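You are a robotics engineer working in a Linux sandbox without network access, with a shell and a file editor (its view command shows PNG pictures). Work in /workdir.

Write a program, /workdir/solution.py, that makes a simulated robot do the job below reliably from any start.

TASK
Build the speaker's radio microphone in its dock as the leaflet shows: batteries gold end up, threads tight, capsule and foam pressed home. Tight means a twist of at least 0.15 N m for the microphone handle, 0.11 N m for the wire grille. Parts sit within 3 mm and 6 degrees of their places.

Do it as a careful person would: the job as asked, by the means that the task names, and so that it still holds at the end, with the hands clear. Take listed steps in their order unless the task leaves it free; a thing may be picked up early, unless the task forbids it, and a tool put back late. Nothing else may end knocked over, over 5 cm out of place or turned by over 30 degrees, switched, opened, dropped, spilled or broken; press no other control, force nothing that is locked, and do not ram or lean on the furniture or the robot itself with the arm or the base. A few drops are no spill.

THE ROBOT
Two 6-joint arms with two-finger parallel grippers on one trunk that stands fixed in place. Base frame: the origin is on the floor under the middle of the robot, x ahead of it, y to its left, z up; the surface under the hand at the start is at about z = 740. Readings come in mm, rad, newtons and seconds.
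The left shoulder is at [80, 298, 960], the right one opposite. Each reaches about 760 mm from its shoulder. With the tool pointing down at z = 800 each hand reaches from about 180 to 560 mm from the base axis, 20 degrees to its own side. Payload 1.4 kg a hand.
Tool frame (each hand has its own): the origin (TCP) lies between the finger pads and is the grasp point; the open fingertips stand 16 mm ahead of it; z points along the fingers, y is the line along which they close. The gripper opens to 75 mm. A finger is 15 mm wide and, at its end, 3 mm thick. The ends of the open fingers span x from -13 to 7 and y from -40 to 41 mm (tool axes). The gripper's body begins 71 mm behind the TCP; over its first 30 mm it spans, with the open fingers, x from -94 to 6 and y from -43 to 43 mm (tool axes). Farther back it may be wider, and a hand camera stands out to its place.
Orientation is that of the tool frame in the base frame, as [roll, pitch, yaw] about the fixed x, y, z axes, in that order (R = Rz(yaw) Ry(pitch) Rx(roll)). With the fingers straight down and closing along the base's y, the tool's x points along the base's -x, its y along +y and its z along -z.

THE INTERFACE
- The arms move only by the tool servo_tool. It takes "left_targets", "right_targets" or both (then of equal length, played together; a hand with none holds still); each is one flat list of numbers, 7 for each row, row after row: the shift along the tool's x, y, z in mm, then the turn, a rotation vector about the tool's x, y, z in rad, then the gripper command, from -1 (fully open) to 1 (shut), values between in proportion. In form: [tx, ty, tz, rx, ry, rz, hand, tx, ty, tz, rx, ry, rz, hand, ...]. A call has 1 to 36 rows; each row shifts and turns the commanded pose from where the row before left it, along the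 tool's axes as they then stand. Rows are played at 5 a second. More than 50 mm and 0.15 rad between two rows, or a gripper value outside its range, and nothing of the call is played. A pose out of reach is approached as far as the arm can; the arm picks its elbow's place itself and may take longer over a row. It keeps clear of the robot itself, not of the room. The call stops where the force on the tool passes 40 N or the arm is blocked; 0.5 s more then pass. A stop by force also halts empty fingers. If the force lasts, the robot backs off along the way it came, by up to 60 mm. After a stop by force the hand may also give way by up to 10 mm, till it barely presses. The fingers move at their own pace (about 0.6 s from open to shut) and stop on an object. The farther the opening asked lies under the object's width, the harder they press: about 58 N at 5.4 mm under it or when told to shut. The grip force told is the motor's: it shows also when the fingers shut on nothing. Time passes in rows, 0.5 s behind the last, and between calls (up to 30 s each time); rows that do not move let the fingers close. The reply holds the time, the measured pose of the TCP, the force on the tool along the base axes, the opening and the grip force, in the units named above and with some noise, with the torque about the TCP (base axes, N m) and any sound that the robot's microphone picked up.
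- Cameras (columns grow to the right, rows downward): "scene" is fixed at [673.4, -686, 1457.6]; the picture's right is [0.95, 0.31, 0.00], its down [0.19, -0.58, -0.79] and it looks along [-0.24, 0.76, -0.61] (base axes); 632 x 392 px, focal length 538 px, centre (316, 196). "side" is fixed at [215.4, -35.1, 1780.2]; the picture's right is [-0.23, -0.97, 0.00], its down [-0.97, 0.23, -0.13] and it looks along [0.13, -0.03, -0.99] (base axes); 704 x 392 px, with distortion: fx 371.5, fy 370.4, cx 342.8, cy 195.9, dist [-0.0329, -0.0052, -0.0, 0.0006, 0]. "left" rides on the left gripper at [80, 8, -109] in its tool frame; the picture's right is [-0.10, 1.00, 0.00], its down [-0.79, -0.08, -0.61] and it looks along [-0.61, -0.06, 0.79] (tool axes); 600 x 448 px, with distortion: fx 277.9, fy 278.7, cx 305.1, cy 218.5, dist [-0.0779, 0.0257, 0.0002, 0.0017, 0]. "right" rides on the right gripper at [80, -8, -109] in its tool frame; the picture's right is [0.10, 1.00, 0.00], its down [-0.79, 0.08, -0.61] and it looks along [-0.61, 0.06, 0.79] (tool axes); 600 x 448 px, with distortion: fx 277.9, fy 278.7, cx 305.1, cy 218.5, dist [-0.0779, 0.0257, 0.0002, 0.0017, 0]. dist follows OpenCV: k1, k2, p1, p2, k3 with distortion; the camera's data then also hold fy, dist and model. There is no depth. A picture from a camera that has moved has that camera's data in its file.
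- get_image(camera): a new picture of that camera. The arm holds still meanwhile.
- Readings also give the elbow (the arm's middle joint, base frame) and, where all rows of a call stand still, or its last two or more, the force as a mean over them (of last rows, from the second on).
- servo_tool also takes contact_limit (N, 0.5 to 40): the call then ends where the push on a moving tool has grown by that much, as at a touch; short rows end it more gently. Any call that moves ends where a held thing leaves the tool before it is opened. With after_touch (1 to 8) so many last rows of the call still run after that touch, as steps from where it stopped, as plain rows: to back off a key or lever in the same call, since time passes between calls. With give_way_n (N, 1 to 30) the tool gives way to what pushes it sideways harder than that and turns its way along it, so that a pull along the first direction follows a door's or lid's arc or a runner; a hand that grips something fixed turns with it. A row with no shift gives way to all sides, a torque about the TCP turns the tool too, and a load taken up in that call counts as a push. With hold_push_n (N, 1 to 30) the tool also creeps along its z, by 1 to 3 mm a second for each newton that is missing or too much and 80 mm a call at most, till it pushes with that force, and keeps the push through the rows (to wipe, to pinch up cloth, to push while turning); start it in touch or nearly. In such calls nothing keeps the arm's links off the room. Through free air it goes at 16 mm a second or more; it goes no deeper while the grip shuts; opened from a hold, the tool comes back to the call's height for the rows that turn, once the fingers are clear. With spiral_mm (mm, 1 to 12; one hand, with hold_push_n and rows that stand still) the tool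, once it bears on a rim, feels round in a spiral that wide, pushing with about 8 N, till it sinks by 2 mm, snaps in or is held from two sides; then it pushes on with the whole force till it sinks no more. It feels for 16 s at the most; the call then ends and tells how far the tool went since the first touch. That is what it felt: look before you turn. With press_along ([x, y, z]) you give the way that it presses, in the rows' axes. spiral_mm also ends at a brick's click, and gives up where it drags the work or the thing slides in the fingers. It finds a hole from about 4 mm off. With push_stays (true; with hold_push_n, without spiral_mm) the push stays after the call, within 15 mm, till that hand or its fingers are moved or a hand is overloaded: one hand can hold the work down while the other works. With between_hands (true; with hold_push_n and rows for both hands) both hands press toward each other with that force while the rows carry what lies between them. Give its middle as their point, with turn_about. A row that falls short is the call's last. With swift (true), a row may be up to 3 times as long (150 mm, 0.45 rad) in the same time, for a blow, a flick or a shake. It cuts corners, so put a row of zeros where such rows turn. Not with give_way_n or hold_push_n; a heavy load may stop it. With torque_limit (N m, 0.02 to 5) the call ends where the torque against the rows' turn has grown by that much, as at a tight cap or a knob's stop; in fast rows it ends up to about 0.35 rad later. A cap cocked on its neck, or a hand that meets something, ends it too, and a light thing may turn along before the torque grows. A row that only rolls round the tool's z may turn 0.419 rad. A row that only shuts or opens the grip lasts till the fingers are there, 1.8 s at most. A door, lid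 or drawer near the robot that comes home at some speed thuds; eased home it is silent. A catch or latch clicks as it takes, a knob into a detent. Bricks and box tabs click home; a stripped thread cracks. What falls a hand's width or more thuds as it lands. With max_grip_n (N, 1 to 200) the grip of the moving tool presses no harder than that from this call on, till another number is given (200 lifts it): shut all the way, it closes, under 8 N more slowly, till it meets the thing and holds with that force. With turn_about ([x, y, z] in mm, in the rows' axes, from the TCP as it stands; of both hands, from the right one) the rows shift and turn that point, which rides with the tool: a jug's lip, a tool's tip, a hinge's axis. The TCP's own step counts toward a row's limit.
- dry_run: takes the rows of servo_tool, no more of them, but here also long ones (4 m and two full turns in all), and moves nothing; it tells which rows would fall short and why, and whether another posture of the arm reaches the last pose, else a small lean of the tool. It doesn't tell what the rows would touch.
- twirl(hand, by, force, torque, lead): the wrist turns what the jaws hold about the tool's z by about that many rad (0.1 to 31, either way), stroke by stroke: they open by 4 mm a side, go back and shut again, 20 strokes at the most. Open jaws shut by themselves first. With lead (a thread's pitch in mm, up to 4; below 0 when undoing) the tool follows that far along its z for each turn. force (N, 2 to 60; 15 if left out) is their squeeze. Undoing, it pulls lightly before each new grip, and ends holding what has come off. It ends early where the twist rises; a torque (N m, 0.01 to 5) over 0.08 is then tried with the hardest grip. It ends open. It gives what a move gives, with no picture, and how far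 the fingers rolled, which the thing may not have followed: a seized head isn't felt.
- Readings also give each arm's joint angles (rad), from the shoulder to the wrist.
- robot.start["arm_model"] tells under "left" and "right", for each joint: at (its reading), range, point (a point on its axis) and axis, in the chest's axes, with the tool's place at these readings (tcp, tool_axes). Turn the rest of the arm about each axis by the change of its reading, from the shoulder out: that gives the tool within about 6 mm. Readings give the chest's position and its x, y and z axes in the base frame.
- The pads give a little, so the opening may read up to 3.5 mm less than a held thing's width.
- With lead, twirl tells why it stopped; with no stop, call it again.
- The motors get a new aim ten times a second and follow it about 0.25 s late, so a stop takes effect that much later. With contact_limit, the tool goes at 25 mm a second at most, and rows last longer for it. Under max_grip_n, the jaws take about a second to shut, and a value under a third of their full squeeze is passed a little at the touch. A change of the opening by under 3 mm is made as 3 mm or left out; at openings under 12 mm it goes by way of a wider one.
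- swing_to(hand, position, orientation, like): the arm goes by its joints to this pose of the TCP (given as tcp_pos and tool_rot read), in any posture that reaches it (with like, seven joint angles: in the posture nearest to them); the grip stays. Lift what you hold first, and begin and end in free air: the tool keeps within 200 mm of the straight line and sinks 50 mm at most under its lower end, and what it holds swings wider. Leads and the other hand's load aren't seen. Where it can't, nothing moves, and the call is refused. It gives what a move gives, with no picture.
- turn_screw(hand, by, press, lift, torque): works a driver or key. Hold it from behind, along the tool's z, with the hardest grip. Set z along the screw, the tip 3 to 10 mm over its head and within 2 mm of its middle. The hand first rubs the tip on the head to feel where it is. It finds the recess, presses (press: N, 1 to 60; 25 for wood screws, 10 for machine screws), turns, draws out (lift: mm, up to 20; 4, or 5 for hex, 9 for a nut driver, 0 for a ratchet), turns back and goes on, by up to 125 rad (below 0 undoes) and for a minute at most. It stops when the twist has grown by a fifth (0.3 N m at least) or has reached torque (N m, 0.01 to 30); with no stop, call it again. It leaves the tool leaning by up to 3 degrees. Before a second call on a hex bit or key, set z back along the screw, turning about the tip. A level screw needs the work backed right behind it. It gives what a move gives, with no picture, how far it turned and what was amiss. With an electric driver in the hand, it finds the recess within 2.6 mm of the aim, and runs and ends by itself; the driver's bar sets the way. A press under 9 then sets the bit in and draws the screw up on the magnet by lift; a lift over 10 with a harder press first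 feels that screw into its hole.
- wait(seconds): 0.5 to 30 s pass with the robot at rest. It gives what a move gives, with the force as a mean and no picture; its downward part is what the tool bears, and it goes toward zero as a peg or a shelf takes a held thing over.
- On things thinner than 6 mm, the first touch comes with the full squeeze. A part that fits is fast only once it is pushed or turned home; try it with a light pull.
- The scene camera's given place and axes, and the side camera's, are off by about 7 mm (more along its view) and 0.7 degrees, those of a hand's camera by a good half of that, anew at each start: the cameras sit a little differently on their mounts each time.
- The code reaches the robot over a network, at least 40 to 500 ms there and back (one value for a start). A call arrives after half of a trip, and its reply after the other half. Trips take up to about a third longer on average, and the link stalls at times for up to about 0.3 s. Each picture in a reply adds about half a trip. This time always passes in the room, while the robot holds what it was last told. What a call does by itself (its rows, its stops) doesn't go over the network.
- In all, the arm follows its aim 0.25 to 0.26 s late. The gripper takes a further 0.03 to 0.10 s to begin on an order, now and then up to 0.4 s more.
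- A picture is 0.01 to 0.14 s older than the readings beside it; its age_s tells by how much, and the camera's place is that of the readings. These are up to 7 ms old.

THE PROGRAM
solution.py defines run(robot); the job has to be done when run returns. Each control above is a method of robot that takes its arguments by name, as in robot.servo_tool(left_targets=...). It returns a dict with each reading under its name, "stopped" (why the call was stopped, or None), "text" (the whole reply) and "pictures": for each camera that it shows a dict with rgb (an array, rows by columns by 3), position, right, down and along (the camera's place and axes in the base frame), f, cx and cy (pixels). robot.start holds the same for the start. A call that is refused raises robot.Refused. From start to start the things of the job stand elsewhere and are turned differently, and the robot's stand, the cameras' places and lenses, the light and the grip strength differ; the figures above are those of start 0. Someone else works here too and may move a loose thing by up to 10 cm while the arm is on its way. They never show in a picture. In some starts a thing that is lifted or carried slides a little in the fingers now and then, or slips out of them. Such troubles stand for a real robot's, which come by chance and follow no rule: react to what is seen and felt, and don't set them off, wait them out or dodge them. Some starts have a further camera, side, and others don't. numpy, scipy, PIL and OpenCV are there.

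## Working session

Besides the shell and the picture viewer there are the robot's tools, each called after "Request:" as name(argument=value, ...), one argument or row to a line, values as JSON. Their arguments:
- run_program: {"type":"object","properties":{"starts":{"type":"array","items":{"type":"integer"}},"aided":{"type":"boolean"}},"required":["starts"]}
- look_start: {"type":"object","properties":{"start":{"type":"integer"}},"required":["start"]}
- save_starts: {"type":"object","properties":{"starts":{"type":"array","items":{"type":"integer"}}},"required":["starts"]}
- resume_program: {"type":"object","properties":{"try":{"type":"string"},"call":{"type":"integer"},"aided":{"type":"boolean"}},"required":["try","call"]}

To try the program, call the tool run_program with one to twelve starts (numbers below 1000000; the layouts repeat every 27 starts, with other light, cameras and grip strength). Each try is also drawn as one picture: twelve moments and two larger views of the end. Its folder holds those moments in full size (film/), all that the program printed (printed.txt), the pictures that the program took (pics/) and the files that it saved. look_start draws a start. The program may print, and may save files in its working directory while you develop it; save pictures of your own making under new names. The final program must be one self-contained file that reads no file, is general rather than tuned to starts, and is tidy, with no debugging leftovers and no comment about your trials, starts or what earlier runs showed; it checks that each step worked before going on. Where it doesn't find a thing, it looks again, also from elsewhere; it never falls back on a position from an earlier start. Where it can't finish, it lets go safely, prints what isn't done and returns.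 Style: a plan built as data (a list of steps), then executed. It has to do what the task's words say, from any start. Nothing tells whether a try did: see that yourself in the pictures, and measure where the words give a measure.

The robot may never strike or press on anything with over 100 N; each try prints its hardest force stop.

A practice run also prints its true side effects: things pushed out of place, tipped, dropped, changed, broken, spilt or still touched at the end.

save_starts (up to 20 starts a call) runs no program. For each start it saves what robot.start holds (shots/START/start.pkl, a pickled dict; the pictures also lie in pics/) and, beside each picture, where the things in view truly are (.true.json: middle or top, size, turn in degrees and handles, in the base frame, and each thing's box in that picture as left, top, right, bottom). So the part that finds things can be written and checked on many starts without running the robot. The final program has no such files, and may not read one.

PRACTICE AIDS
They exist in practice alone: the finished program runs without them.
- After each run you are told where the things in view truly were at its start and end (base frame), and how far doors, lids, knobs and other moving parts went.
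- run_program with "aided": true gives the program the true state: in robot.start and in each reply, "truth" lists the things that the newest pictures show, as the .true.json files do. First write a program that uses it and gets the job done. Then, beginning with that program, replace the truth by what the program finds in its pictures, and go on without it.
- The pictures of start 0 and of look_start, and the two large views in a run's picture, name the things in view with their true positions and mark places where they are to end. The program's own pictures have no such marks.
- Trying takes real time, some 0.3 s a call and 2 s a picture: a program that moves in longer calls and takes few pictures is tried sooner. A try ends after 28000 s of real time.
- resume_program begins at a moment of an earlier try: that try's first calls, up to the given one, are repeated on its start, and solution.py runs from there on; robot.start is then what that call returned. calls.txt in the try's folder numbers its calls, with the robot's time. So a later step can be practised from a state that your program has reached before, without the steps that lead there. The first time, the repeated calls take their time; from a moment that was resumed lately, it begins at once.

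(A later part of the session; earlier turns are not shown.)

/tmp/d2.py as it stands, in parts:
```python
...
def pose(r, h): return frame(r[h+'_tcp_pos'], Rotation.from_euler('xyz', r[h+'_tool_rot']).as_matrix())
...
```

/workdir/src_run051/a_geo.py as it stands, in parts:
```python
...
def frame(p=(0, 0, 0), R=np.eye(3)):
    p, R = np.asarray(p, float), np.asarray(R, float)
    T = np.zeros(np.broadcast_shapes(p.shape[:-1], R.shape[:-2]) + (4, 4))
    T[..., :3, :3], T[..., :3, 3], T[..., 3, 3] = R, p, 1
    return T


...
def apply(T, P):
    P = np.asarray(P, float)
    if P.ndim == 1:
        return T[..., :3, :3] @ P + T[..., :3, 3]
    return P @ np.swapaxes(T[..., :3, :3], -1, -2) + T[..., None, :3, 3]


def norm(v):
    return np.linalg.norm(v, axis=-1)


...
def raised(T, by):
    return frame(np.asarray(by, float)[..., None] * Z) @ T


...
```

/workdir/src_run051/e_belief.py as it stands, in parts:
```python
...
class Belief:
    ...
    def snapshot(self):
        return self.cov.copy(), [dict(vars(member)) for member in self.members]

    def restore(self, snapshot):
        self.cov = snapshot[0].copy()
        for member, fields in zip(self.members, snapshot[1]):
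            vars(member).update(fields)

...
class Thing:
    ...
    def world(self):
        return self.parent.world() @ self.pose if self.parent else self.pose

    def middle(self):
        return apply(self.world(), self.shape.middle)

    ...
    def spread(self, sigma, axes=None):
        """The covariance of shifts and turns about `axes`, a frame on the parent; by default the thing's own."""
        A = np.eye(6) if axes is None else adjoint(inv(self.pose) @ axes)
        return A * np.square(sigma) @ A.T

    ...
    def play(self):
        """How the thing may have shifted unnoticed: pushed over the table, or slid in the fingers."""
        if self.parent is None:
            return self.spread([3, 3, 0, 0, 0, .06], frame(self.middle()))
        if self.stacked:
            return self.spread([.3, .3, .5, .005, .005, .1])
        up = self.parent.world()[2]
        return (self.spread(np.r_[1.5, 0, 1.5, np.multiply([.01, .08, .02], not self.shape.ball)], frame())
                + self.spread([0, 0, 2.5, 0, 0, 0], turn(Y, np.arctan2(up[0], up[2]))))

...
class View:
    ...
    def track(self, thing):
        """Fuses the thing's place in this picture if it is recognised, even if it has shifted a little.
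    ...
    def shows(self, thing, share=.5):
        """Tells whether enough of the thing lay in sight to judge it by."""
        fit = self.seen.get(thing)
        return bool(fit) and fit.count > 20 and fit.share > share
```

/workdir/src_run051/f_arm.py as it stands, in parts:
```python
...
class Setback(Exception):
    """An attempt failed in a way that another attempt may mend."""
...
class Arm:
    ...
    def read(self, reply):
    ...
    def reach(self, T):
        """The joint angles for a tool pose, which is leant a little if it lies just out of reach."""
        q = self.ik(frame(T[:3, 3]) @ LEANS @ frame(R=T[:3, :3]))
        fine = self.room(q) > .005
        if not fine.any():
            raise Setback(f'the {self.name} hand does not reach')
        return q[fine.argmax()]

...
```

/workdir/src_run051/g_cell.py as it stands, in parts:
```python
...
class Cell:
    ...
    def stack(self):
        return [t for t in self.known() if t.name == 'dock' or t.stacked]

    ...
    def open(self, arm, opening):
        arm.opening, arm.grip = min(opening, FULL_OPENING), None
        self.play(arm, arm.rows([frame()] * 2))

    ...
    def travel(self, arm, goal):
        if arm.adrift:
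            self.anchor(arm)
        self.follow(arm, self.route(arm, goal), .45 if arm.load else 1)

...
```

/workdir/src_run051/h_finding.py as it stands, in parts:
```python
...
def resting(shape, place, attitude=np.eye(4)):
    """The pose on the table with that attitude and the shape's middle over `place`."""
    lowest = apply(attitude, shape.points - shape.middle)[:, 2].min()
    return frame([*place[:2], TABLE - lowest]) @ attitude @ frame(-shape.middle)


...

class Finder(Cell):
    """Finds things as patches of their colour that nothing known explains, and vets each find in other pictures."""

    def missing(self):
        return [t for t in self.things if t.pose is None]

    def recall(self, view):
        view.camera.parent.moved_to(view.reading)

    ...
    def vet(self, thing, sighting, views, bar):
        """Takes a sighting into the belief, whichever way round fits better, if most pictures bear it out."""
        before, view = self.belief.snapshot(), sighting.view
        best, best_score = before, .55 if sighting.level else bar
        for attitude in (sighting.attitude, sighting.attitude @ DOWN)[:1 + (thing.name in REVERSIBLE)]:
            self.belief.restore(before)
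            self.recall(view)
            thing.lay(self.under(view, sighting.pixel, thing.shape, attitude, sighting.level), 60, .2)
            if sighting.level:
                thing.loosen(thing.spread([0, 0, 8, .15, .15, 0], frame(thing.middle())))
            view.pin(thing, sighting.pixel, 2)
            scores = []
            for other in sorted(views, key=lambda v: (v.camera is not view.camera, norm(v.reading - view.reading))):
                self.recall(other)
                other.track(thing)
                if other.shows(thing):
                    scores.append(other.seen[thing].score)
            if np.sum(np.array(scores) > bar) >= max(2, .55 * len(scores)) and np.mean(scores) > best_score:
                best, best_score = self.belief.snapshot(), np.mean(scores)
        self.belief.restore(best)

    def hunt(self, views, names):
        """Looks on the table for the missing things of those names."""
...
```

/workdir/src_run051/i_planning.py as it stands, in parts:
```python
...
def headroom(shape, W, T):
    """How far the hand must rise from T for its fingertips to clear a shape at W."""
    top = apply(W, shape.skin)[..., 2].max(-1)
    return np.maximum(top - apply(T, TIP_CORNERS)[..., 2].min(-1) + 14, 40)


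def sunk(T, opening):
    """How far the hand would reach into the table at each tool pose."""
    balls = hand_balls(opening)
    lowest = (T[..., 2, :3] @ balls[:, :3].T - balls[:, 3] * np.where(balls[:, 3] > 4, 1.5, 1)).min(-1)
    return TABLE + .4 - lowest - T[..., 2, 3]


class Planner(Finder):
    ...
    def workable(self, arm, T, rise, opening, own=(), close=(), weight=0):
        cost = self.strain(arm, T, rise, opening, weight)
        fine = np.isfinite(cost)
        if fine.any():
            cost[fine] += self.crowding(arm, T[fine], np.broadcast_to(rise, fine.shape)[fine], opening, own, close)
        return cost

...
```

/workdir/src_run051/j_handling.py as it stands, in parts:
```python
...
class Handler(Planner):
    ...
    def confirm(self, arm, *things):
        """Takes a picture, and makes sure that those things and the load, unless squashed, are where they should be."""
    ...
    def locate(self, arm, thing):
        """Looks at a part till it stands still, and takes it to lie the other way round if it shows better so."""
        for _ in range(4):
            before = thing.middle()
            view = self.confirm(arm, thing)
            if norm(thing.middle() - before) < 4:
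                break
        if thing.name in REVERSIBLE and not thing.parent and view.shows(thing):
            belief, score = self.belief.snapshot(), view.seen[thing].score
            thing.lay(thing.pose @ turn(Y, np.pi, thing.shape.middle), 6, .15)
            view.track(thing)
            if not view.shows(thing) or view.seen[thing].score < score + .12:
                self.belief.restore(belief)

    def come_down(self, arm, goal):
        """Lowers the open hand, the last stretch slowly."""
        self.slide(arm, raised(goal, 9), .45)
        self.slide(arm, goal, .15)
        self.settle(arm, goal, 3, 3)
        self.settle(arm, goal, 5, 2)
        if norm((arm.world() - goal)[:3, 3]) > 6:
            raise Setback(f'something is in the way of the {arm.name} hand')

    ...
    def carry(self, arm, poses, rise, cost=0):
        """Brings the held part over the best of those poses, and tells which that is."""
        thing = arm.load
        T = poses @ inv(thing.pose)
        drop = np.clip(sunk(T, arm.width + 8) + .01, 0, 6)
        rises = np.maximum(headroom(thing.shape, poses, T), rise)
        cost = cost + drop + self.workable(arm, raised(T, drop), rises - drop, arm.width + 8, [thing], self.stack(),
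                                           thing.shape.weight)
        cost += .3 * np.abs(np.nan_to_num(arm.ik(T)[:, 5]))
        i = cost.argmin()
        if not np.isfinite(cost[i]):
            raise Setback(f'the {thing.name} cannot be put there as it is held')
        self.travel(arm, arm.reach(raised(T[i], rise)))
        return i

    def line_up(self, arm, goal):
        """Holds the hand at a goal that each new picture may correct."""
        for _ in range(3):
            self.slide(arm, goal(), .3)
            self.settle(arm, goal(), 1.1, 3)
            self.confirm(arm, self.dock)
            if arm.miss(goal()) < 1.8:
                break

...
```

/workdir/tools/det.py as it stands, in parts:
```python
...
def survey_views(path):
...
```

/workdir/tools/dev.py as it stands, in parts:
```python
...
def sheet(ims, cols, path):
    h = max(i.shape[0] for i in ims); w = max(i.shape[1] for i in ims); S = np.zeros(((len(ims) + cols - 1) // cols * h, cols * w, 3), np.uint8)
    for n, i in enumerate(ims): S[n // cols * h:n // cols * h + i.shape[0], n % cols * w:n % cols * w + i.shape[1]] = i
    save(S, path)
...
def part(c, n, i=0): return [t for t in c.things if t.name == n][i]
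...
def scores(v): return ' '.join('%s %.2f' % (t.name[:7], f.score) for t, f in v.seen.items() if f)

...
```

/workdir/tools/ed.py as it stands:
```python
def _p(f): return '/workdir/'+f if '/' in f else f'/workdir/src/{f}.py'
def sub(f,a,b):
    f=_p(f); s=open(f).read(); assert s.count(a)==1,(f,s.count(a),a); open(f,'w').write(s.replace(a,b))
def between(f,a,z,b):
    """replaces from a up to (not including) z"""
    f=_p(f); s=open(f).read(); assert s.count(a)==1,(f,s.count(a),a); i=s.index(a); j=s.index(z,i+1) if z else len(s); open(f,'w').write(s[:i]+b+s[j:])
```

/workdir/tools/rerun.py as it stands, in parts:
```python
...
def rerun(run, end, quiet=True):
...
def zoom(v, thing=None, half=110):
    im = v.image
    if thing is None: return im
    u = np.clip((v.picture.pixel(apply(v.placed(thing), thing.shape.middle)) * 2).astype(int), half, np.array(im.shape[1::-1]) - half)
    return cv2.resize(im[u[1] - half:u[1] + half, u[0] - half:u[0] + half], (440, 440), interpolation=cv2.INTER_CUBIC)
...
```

```bash
cd /workdir; rm -f view/a.png; cat tools/det.py | head -50; python3 tools/peek.py 051_start113,grille,1,33,8 051_start113,grille,268,274,2
```

```text
# offline detection on the first sweep of logs: tools/det.py RUN...
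exec(open('/workdir/tools/dev.py').read())
def survey_views(path):
    R=Replay(path+'/log.pkl'); R.log=R.log[:40]; c=Job(R); views=[]; truth=[]
    for i,(n,k,r) in enumerate(R.log[1:],1):
        truth+=r.get('truth') or []
        if n=='get_image':
            R.i=i-1; a=c.arms[k['camera']=='right']
            if i+1<len(R.log) and R.log[i+1][0]=='wait': continue
            a.has_crept=lambda d:False; views.append(c.look(a))
            if len(views)==12: break
        else:
            c.reply=r
            for a in c.arms: a.read(r)
    return c,views,truth
if __name__=='__main__':
  for path in sys.argv[1:]:
    c,views,truth=survey_views('runs/'+path); t0=time.process_time(); log=[]
    if not truth: continue
    vet=c.vet
    def spy(thing,s,views,*a):
        c.recall(s.view); p=apply(c.under(s.view,s.pixel,thing.shape,s.attitude),thing.shape.middle)
        d=min(norm((np.array(x['centre'])-p)[:2]) for x in truth if LONG.get(x['name'])==thing.name)
        vet(thing,s,views,*a); sc=[]
        if thing.known:
            snap=c.belief.snapshot()
            for v in views:
                c.recall(v); v.track(thing)
                if v.shows(thing): sc.append(v.seen[thing].score)
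            c.belief.restore(snap)
        nm=thing.name[:3] if 'hold' not in thing.name else 'H'+thing.name[:2]
        if not thing.known or d>45 or np.mean(sc)<.66 or len(sc)<3: log.append('%s%s%.2f%s'%('PH:' if d>45 else '',nm,s.score,'(%.2f/%d)'%(np.mean(sc),len(sc)) if thing.known else '!'))
    c.vet=spy
    c.hunt(views,set(SHAPES)); c.hunt(views,set(SHAPES))
    print(path,'%.0fs'%(time.process_time()-t0),' '.join(log),'MISSING',[t.name for t in c.missing()],flush=True)
```

View /workdir/view/a.png

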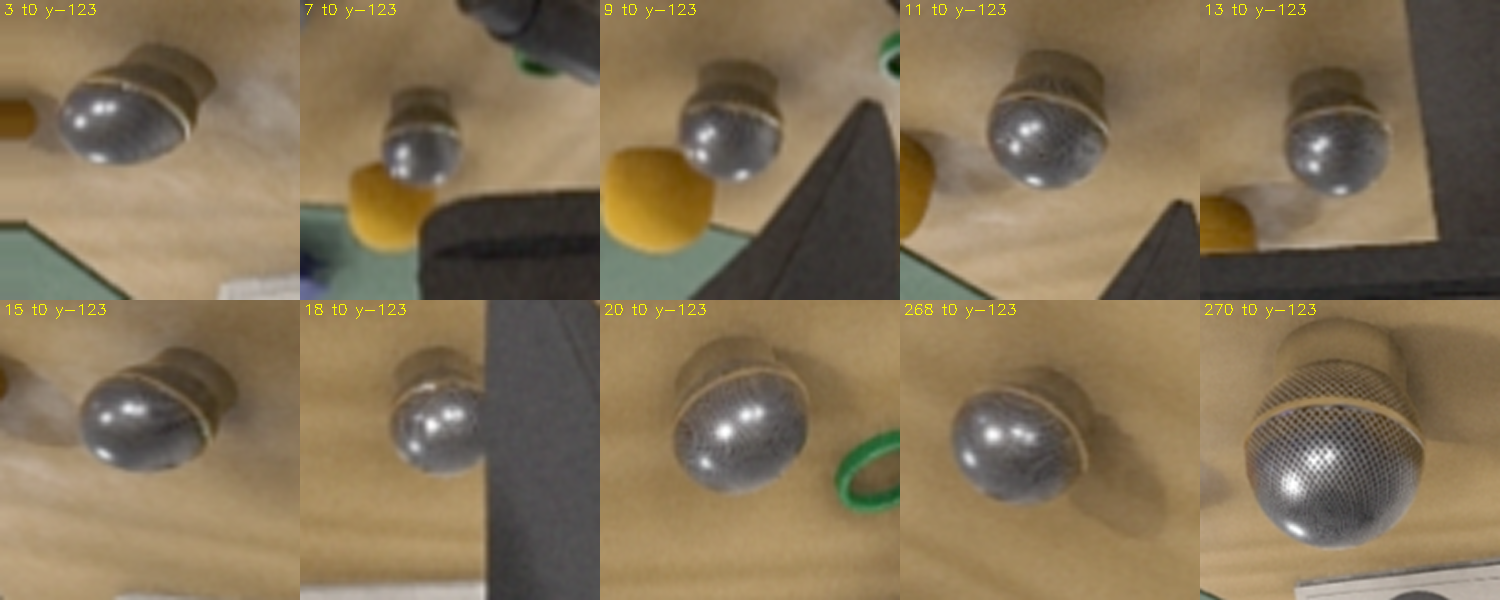

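```bash
cd /workdir; cat > /tmp/e2.py <<'EOF'
exec(open('tools/ed.py').read())
sub('h_finding', '''class Finder(Cell):''', '''def rivals(thing, attitude):
    """The attitudes that may be mistaken for that one: end for end or, with a ball that seems to lie, upright."""
    if thing.name in REVERSIBLE:
        return [attitude @ DOWN]
    return [frame()] if thing.shape.ball and attitude[2, 2] < .9 else []


class Finder(Cell):''')
sub('h_finding', "for attitude in (sighting.attitude, sighting.attitude @ DOWN)[:1 + (thing.name in REVERSIBLE)]:", "for attitude in (sighting.attitude, *rivals(thing, sighting.attitude)):")
sub('h_finding', '"""Takes a sighting into the belief, whichever way round fits better, if most pictures bear it out."""', '"""Takes a sighting or its rival into the belief, whichever fits better, if most pictures bear it out."""')
between('j_handling', '''        """Looks at a part till it stands still''', '''    def come_down''', '''        """Looks at a part till it stands still, and takes it to lie in a rival attitude if it shows better so."""
        for _ in range(4):
            before = thing.middle()
            view = self.confirm(arm, thing)
            if norm(thing.middle() - before) < 4:
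                break
        for attitude in rivals(thing, frame(R=thing.pose[:3, :3])) if view.shows(thing) and not thing.parent else ():
            belief, score = self.belief.snapshot(), view.seen[thing].score
            perch = apply(thing.pose, thing.shape.points)[:, 2].min() - TABLE
            thing.lay(raised(resting(thing.shape, thing.middle(), attitude), perch), 6, .15)
            view.track(thing)
            if not view.shows(thing) or view.seen[thing].score < score + .12:
                self.belief.restore(belief)

''')
EOF
python3 /tmp/e2.py
cat > /tmp/d3.py <<'EOF'
__name__ = 'x'
exec(open('/workdir/tools/det.py').read())
for path in sys.argv[1:]:
    c, views, truth = survey_views('runs/' + path)
    vet = c.vet
    def spy(thing, s, views, *a):
        vet(thing, s, views, *a)
        if thing.name in ('grille', 'foam'):
            sc = []
            if thing.known:
                snap = c.belief.snapshot()
                for v in views:
                    c.recall(v); v.track(thing)
                    if v.shows(thing): sc.append(v.seen[thing].score)
                c.belief.restore(snap)
            print(path, thing.name, 'sighting %.2f slope %.0f' % (s.score, np.degrees(np.arccos(s.attitude[2, 2]))), thing.known and 'taken %.0f mean %.2f' % (np.degrees(np.arccos(min(1, thing.pose[2, 2]))), np.mean(sc)))
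    c.vet = spy
    c.hunt(views, set(SHAPES)); c.hunt(views, set(SHAPES))
EOF
SRC=src_run051 python3 /tmp/d3.py 051_start113; python3 /tmp/d3.py 051_start113 051_start108 051_start109 051_start110 051_start112 051_start116 051_start117 051_start120
```

```text
051_start113 foam sighting 0.91 slope 0 taken 0 mean 0.84
051_start113 grille sighting 0.89 slope 79 taken 75 mean 0.71
Still running in the background as job /tmp/bash_jobs.1000/524d698eb746 (pid 11754).
```

```bash
sleep 20; cat /tmp/bash_jobs.1000/524d698eb746/stdout; cat /tmp/bash_jobs.1000/524d698eb746/stderr | tail; ps aux --sort=-%cpu | head -5 | cut -c1-200; free -m
```

```text
051_start113 foam sighting 0.91 slope 0 taken 0 mean 0.84
051_start113 grille sighting 0.89 slope 79 taken 75 mean 0.71
USER       PID %CPU %MEM    VSZ   RSS TTY      STAT START   TIME COMMAND
root         1  0.3  0.3  67236 14808 ?        S<Ll 02:59   3:02 /process_api --firecracker-init --addr 0.0.0.0:2024 --max-ws-buffer-size 32768 --block-local-connections --log-vsock-port 5002 --contro
root      6280  0.3  0.0      0     0 ?        I    08:13   1:34 [kdamond.0]
               total        used        free      shared  buff/cache   available
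Mem:            3984         754        2894          13         580        3229
Swap:              0           0           0
```

```bash
cat /tmp/bash_jobs.1000/524d698eb746/stdout; cat /tmp/bash_jobs.1000/524d698eb746/stderr | tail -5
```

```text
051_start113 foam sighting 0.91 slope 0 taken 0 mean 0.84
051_start113 grille sighting 0.89 slope 79 taken 75 mean 0.71
051_start113 foam sighting 0.91 slope 0 taken 0 mean 0.84
051_start113 grille sighting 0.89 slope 79 taken 0 mean 0.82
051_start108 foam sighting 0.96 slope 0 taken 0 mean 0.90
051_start108 grille sighting 0.81 slope 0 taken 0 mean 0.77
051_start109 foam sighting 0.87 slope 0 taken 0 mean 0.85
051_start109 grille sighting 0.86 slope 0 taken 0 mean 0.68
051_start110 foam sighting 0.95 slope 0 taken 0 mean 0.90
051_start110 grille sighting 0.90 slope 0 taken 0 mean 0.80
051_start112 foam sighting 0.89 slope 0 taken 0 mean 0.73
051_start112 grille sighting 0.89 slope 0 taken 0 mean 0.71
051_start116 grille sighting 0.92 slope 0 taken 0 mean 0.81
051_start116 foam sighting 0.89 slope 0 taken 0 mean 0.83
051_start117 foam sighting 0.94 slope 0 taken 0 mean 0.89
051_start117 grille sighting 0.84 slope 0 taken 0 mean 0.79
051_start120 foam sighting 0.93 slope 0 taken 0 mean 0.88
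051_start120 grille sighting 0.87 slope 0 taken 0 mean 0.80
```

```bash
cd /workdir; grep -v checkpoint runs/051_start116/out.txt | cut -c1-170 | sed -n '/STEP capsule/,/STEP grille/p' | tail -18; grep -v checkpoint runs/051_start116/out.txt | cut -c1-170 | sed -n '/STEP six/,/STEP chan/p'
```

```text
  [293] r w42.0 capsule:0.70/98/1.0 est [520.4  45.6 751.3] t90.0 y93 | [528.0, 40.0, 752.0] t90 y-175.0 z[738.0, 765.0]
  [298] r w42.0 capsule:0.93/101/1.0 est [520.3  45.5 751.3] t90.1 y94 | [528.0, 40.0, 752.0] t90 y-175.0 z[738.0, 765.0]
  [304] r w21.5 capsule:0.90/90/0.9 est [516.7  44.5 786.7] t90.1 y174 | [524.0, 39.0, 787.0] t90 y-175.0 z[773.0, 801.0]
  [307] r w21.5 capsule:0.77/88/0.9 dock:0.84/99/0.3 est [331.7  97.  956.8] t1.6 y124 | [341.0, 94.0, 956.0] t1 y22.0 z[939.0, 973.0]
  insert capsule tip [ 4.1 -0.  16.5] slant 45
  [309] r w21.5 capsule:0.81/89/0.9 dock:0.83/100/0.3 est [328.5  95.7 941.5] t1.1 y126 | [338.0, 93.0, 941.0] t1 y23.0 z[924.0, 958.0]
  inserted after 4 calls at [0.2 0.2 1.4]
  [317] l w30.0 capsule:0.40/90/1.0 est [326.   95.8 928.6] t1.5 y127 | [338.0, 94.0, 928.0] t0 y23.0 z[912.0, 945.0]
  [333] l w4.0 capsule:0.32/86/1.0 est [325.8  95.7 928.1] t1.7 y128 | [338.0, 93.0, 927.0] t0 y23.0 z[911.0, 944.0]
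  pressed capsule heard snap max force 15
Setback: the capsule is not where it should be.
  [334] review at [array([325.8,  95.7, 928.1])]
  [476] survey: 44 views, missing ['capsule']
STEP capsule
  [478] l w30.0 capsule:0.68/91/1.0 est [329.   96.  928.4] t2.2 y132 | [338.0, 93.0, 927.0] t0 y23.0 z[911.0, 944.0]
  [488] l w4.0 capsule:0.62/88/1.0 est [328.9  95.7 927.8] t0.8 y132 | [338.0, 93.0, 927.0] t0 y23.0 z[911.0, 944.0]
  pressed capsule heard  max force 14
STEP grille
STEP six-sided ring
  pick six-sided ring left cost 1.0 opening 28 direct True
  [177] l w28.2 six-sid:0.83/212/1.0 est [563.3 335.9 743.9] t0.2 y28 | [571.0, 331.0, 744.0] t0 y148.0 z[740.0, 749.0]
  [180] l w28.2 six-sid:0.74/228/0.8 est [563.3 336.  743.9] t0.3 y28 | [571.0, 331.0, 744.0] t0 y148.0 z[740.0, 749.0]
  [185] l w8.0 six-sid:0.86/200/0.7 est [565.6 335.5 782.7] t1.8 y25 | [573.0, 330.0, 783.0] t0 y144.0 z[778.0, 787.0]
  [188] l w7.5 six-sid:0.86/200/0.8 dock:0.80/291/0.7 est [331.2  96.8 944.8] t2.2 y47 | [338.0, 93.0, 944.0] t3 y167.0 z[938.0, 949.0]
  insert six-sided ring tip [-18.3  -0.2   3. ] slant 2
  [190] l w7.5 six-sid:0.91/200/0.8 dock:0.75/304/0.7 est [330.1  96.3 927.9] t0.3 y45 | [337.0, 92.0, 927.0] t1 y165.0 z[922.0, 932.0]
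  [200] l w7.5 six-sid:0.88/200/0.8 dock:0.78/304/0.7 est [329.1  96.8 928.7] t0.2 y45 | [336.0, 93.0, 928.0] t1 y165.0 z[923.0, 933.0]
  [207] l w7.5 six-sid:0.81/202/0.8 dock:0.78/304/0.7 est [330.7  96.  928.6] t3.1 y45 | [337.0, 93.0, 929.0] t4 y165.0 z[923.0, 936.0]
  [212] l w7.5 six-sid:0.81/201/0.8 dock:0.79/309/0.8 est [328.9  96.6 928.6] t0.2 y45 | [335.0, 93.0, 929.0] t2 y165.0 z[924.0, 935.0]
  [219] l w7.5 six-sid:0.83/200/0.8 dock:0.76/306/0.8 est [329.6  98.1 928.6] t0.2 y45 | [336.0, 95.0, 929.0] t1 y165.0 z[924.0, 934.0]
  inserted after 36 calls at [ 1.5  0.2 24.5]
STEP channel ring
```

```bash
cd /workdir; rm -f view/a.png; cat > /tmp/d4.py <<'EOF'
exec(open('/workdir/tools/rerun.py').read())
c = rerun('051_start116', 342)
t = part(c, 'capsule'); ims = []
for v in c.views:
    if v.call >= 309:
        c.recall(v); print(v.call, scores(v)); ims.append(zoom(v, t, 130))
sheet(ims[:8], 4, '/workdir/view/a.png')
EOF
SRC=src_run051 python3 /tmp/d4.py
```

```text
309 handle 0.79 cell ho 0.67 dock 0.83 six-sid 0.96 capsule 0.81 channel 0.82 foam 0.96 capsule 0.00Traceback (most recent call last):
  File "/tmp/d4.py", line 6, in <module>
    c.recall(v); print(v.call, scores(v)); ims.append(zoom(v, t, 130))
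                                                      ~~~~^^^^^^^^^^^
  File "<string>", line 37, in zoom
  File "/workdir/src_run051/e_belief.py", line 118, in placed
    return inv(self.camera.world()) @ thing.world()
                                      ~~~~~~~~~~~^^
  File "/workdir/src_run051/e_belief.py", line 62, in world
    return self.parent.world() @ self.pose if self.parent else self.pose
           ~~~~~~~~~~~~~~~~~~~~^~~~~~~~~~~
ValueError: matmul: Input operand 1 does not have enough dimensions (has 0, gufunc core with signature (n?,k),(k,m?)->(n?,m?) requires 1)
```

View /workdir/view/a.png

```text
The path /workdir/view/a.png does not exist. Please provide a valid path.
```

```bash
cd /workdir; sed -i "s/part(c, 'capsule')/part(c, 'channel ring')/" /tmp/d4.py; SRC=src_run051 python3 /tmp/d4.py
```

```text
309 handle 0.79 cell ho 0.67 dock 0.83 six-sid 0.96 capsule 0.81 channel 0.82 foam 0.96 capsule 0.00
317 handle 0.78 cell ho 0.68 dock 0.76 barrel 0.92 six-sid 0.46 channel 0.53 capsule 0.40 capsule 0.77 foam 0.84 grille 0.79
330 handle 0.84 cell ho 0.68 dock 0.75 barrel 0.90 six-sid 0.65 channel 0.58 capsule 0.34 capsule 0.79 foam 0.79 grille 0.77
332 handle 0.75 cell ho 0.73 dock 0.76 barrel 0.90 six-sid 0.69 channel 0.60 capsule 0.32 capsule 0.81 foam 0.90 grille 0.84
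336 handle 0.87 cell ho 0.82 dock 0.86 six-sid 0.71 channel 0.85 capsule 0.87 capsule 0.43 grille 0.81
338 handle 0.44 dock 0.89 six-sid 0.69 channel 0.83 foam 0.82 capsule 0.34 grille 0.68
340 cell ho 0.87 handle 0.55 dock 0.67 barrel 0.65 six-sid 0.70 channel 0.60 capsule 0.90 grille 0.85
```

View /workdir/view/a.png

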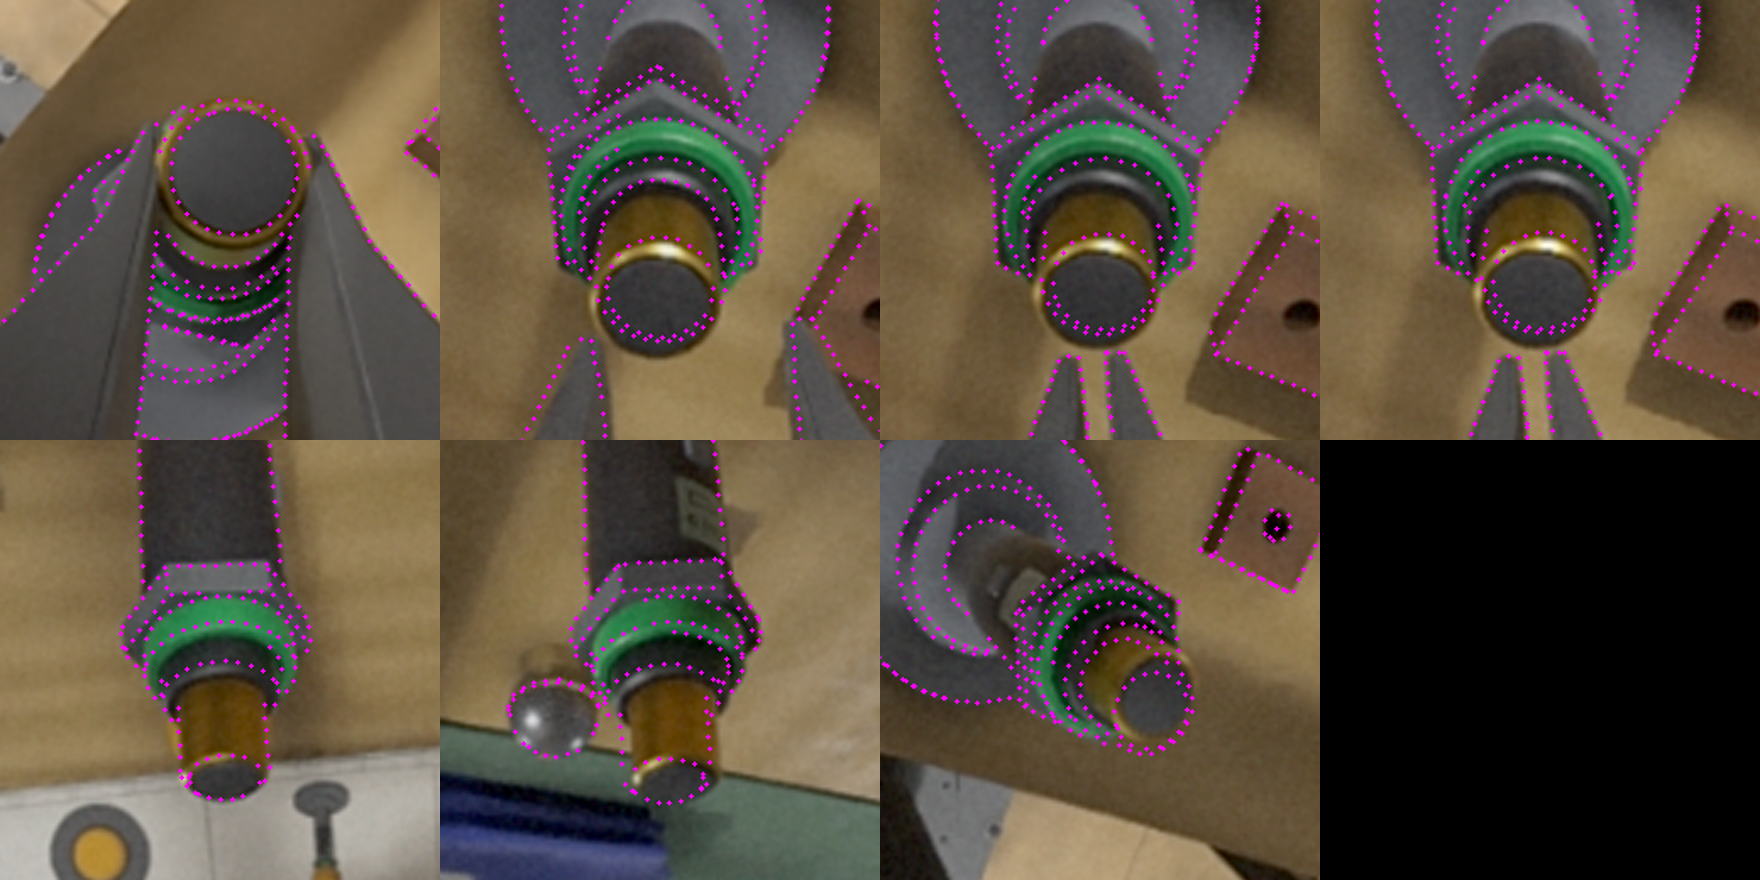

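```bash
cd /workdir; cat > /tmp/d5.py <<'EOF'
exec(open('/workdir/tools/aided.py').read())
class R: start = {}
def lean(T): return np.degrees(np.arccos(min(1, T[2, 2])))
for d in sorted(glob.glob('/workdir/runs/051_*') + glob.glob('/workdir/runs/048_*')):
    out = []
    for f in sorted(glob.glob(d + '/cp_*.pkl'), key=lambda f: int(f.split('cp_')[1][:-4])):
        c = restore(f, R()); h = part(c, 'handle')
        if h.stacked and h.known:
            top = apply(h.world(), [0, 0, 104]) - apply(c.dock.world(), [0, 0, 0])
            out.append('%.1f/%.1f/%.1f=%.1fmm' % (lean(c.dock.pose), lean(part(c, 'barrel').pose), lean(h.pose), norm(top[:2])))
    print(d[-12:], ' '.join(out))
EOF
python3 /tmp/d5.py
```

```text
/048_start11 0.2/0.1/0.4=0.7mm 0.2/0.1/0.4=1.0mm 0.2/0.2/0.5=1.4mm 0.2/0.1/0.3=0.5mm 0.2/0.1/0.3=0.2mm
/048_start19 0.3/0.2/0.4=0.9mm 0.3/0.1/0.4=0.9mm 0.3/0.3/0.2=0.4mm 0.3/0.1/0.2=0.3mm 0.3/0.2/0.3=0.2mm 0.3/0.2/0.3=0.3mm
/048_start30 0.0/0.2/0.4=1.2mm 0.0/0.1/0.4=1.1mm 0.0/0.3/0.3=0.7mm 0.0/0.3/0.3=1.3mm 0.0/0.2/0.3=0.8mm 0.0/0.2/0.3=0.3mm
/048_start33 0.1/0.2/0.3=1.2mm 0.0/0.1/0.3=0.3mm 0.0/0.1/0.3=0.1mm 0.0/0.1/0.2=0.3mm 0.0/0.2/0.2=0.6mm
/048_start34 0.3/0.3/0.4=0.9mm 0.4/0.3/0.4=0.8mm 0.4/0.1/0.3=0.2mm 0.4/0.1/0.2=0.5mm 0.4/0.1/0.2=0.7mm 0.4/0.2/0.3=0.5mm
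/048_start37 0.1/0.2/0.4=1.8mm 0.1/0.2/0.5=1.5mm 0.1/0.3/0.4=1.3mm 0.1/0.1/0.3=0.5mm 0.1/0.1/0.3=0.5mm 0.1/0.2/0.2=0.2mm 0.1/0.1/0.2=0.6mm
051_start108 0.2/0.3/0.4=1.3mm 0.2/0.1/0.3=0.9mm 0.2/0.3/0.4=1.7mm 0.3/0.1/0.2=0.4mm 0.3/0.3/0.2=1.4mm 0.3/0.1/0.3=1.1mm 0.3/0.2/0.3=1.0mm
051_start109 0.1/0.1/0.3=1.3mm 0.1/0.2/0.4=0.6mm 0.1/0.1/0.4=0.3mm 0.1/0.2/0.2=0.2mm 0.1/0.1/0.7=1.3mm
051_start110 0.3/0.3/0.5=1.4mm 0.4/0.2/0.5=0.6mm 0.3/0.2/0.4=1.2mm 0.4/0.3/0.3=0.4mm 0.3/0.2/0.2=0.2mm
051_start112 0.2/0.2/0.5=1.7mm 0.2/0.1/0.3=0.3mm 0.2/0.0/0.4=0.4mm 0.2/0.1/0.3=0.4mm 0.2/0.2/0.1=0.2mm 0.2/0.2/0.1=0.2mm 0.2/0.2/0.1=0.2mm 0.2/0.2/0.1=0.3mm
051_start113 0.0/0.2/0.5=1.6mm 0.0/0.1/0.3=0.6mm 0.0/0.1/0.3=0.6mm 0.0/0.1/0.3=0.7mm 0.0/0.2/0.1=0.3mm 0.1/0.0/0.3=0.5mm 0.1/0.0/0.2=0.5mm 0.1/0.1/0.3=0.5mm
051_start116 0.1/0.1/0.4=0.7mm 0.2/0.0/0.2=0.3mm 0.2/0.1/0.3=0.9mm 0.2/0.1/0.4=0.8mm 0.2/0.1/0.8=0.9mm 0.2/0.1/0.7=0.6mm 0.2/0.2/0.7=0.4mm
051_start117 0.1/0.2/0.4=1.1mm 0.1/0.3/0.4=1.1mm 0.1/0.2/0.3=0.9mm 0.1/0.2/0.2=0.8mm 0.1/0.0/0.3=0.3mm 0.1/0.1/0.2=0.5mm 0.1/0.2/0.2=1.0mm 0.1/0.2/0.2=1.0mm
051_start120 0.2/0.3/0.5=1.5mm 0.1/0.2/0.6=1.7mm 0.1/0.2/0.6=1.9mm 0.1/0.3/0.2=0.9mm 0.1/0.3/0.5=1.7mm
```

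```bash
cd /workdir; cat > /tmp/e3.py <<'EOF'
exec(open('tools/ed.py').read())
sub('e_belief', "return self.spread([.3, .3, .5, .005, .005, .1])", "return self.spread([.7, .7, .5, .005, .005, .1])")
between('j_handling', '''        """Brings the held part over the best of those poses''', '''    def line_up''', '''        """Brings the held part over the best of those poses, leant a little if need be, and tells which that is."""
        thing = arm.load
        for lean in LEANS[[0, *range(30, 38)]]:
            T = frame(poses[:, :3, 3]) @ lean @ frame(R=poses[:, :3, :3]) @ inv(thing.pose)
            drop = np.clip(sunk(T, arm.width + 8) + .01, 0, 6)
            rises = np.maximum(headroom(thing.shape, poses, T), rise) - drop
            total = cost + drop + .3 * np.abs(np.nan_to_num(arm.ik(T)[:, 5]))
            total += self.workable(arm, raised(T, drop), rises, arm.width + 8, [thing], self.stack(), thing.shape.weight)
            if np.isfinite(total.min()):
                self.travel(arm, arm.reach(raised(T[total.argmin()], rise)))
                return total.argmin()
        raise Setback(f'the {thing.name} cannot be put there as it is held')

''')
EOF
python3 /tmp/e3.py; awk 'length > 120 {print FILENAME": "FNR}' src/*.py
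cat > /tmp/d6.py <<'EOF'
exec(open('/workdir/tools/rerun.py').read())
c = rerun('051_start117', 201)
print(open('/tmp/rerun.txt').read()[-700:])
EOF
python3 /tmp/d6.py
```

```text
src/j_handling.py: 114
STEP six-sided ring
  pick six-sided ring left cost 5.0 opening 28 direct True
  [187] l w28.3 six-sid:0.90/207/1.0 est [534.8  67.1 743.9] t0.2 y15 | [528.0, 63.0, 744.0] t0 y75.0 z[740.0, 749.0]
  [191] l w28.3 six-sid:0.88/210/0.9 est [534.8  67.2 743.9] t0.2 y15 | [528.0, 63.0, 744.0] t0 y75.0 z[740.0, 749.0]
  [198] l w7.2 six-sid:0.89/172/0.8 est [533.6  67.9 780. ] t1.2 y11 | [527.0, 65.0, 781.0] t1 y70.0 z[776.0, 786.0]
Setback: the left arm did not arrive.
DIVERGED at 201 servo_tool get_image
```

```bash
cd /workdir; cat > /tmp/e4.py <<'EOF'
exec(open('tools/ed.py').read())
sub('j_handling', '''            total = cost + drop + .3 * np.abs(np.nan_to_num(arm.ik(T)[:, 5]))
            total += self.workable(arm, raised(T, drop), rises, arm.width + 8, [thing], self.stack(), thing.shape.weight)
''', '''            total = self.workable(arm, raised(T, drop), rises, arm.width + 8, [thing], self.stack(), thing.shape.weight)
            total += cost + drop + .3 * np.abs(np.nan_to_num(arm.ik(T)[:, 5]))
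''')
EOF
python3 /tmp/e4.py; awk 'length > 120 {print FILENAME": "FNR}' src/*.py; python3 tools/smoke.py; cp -r src src_run052; cat solution.py
```

```text
dock 0.9 True 1s | barrel 1.0 True 2s | batter 11.4 False 12s | batter 1.0 True 1s | handle 14.8 False 7s | six-si 8.0 False 1s | channe 14.5 False 1s | capsul 4.9 True 1s | grille 2.5 True 2s | foam 6.0 True 1s | 
undefined {'rock', 'sink'} unused [] []
unknown self. set()
exec(open('/workdir/tools/aided.py').read())
```

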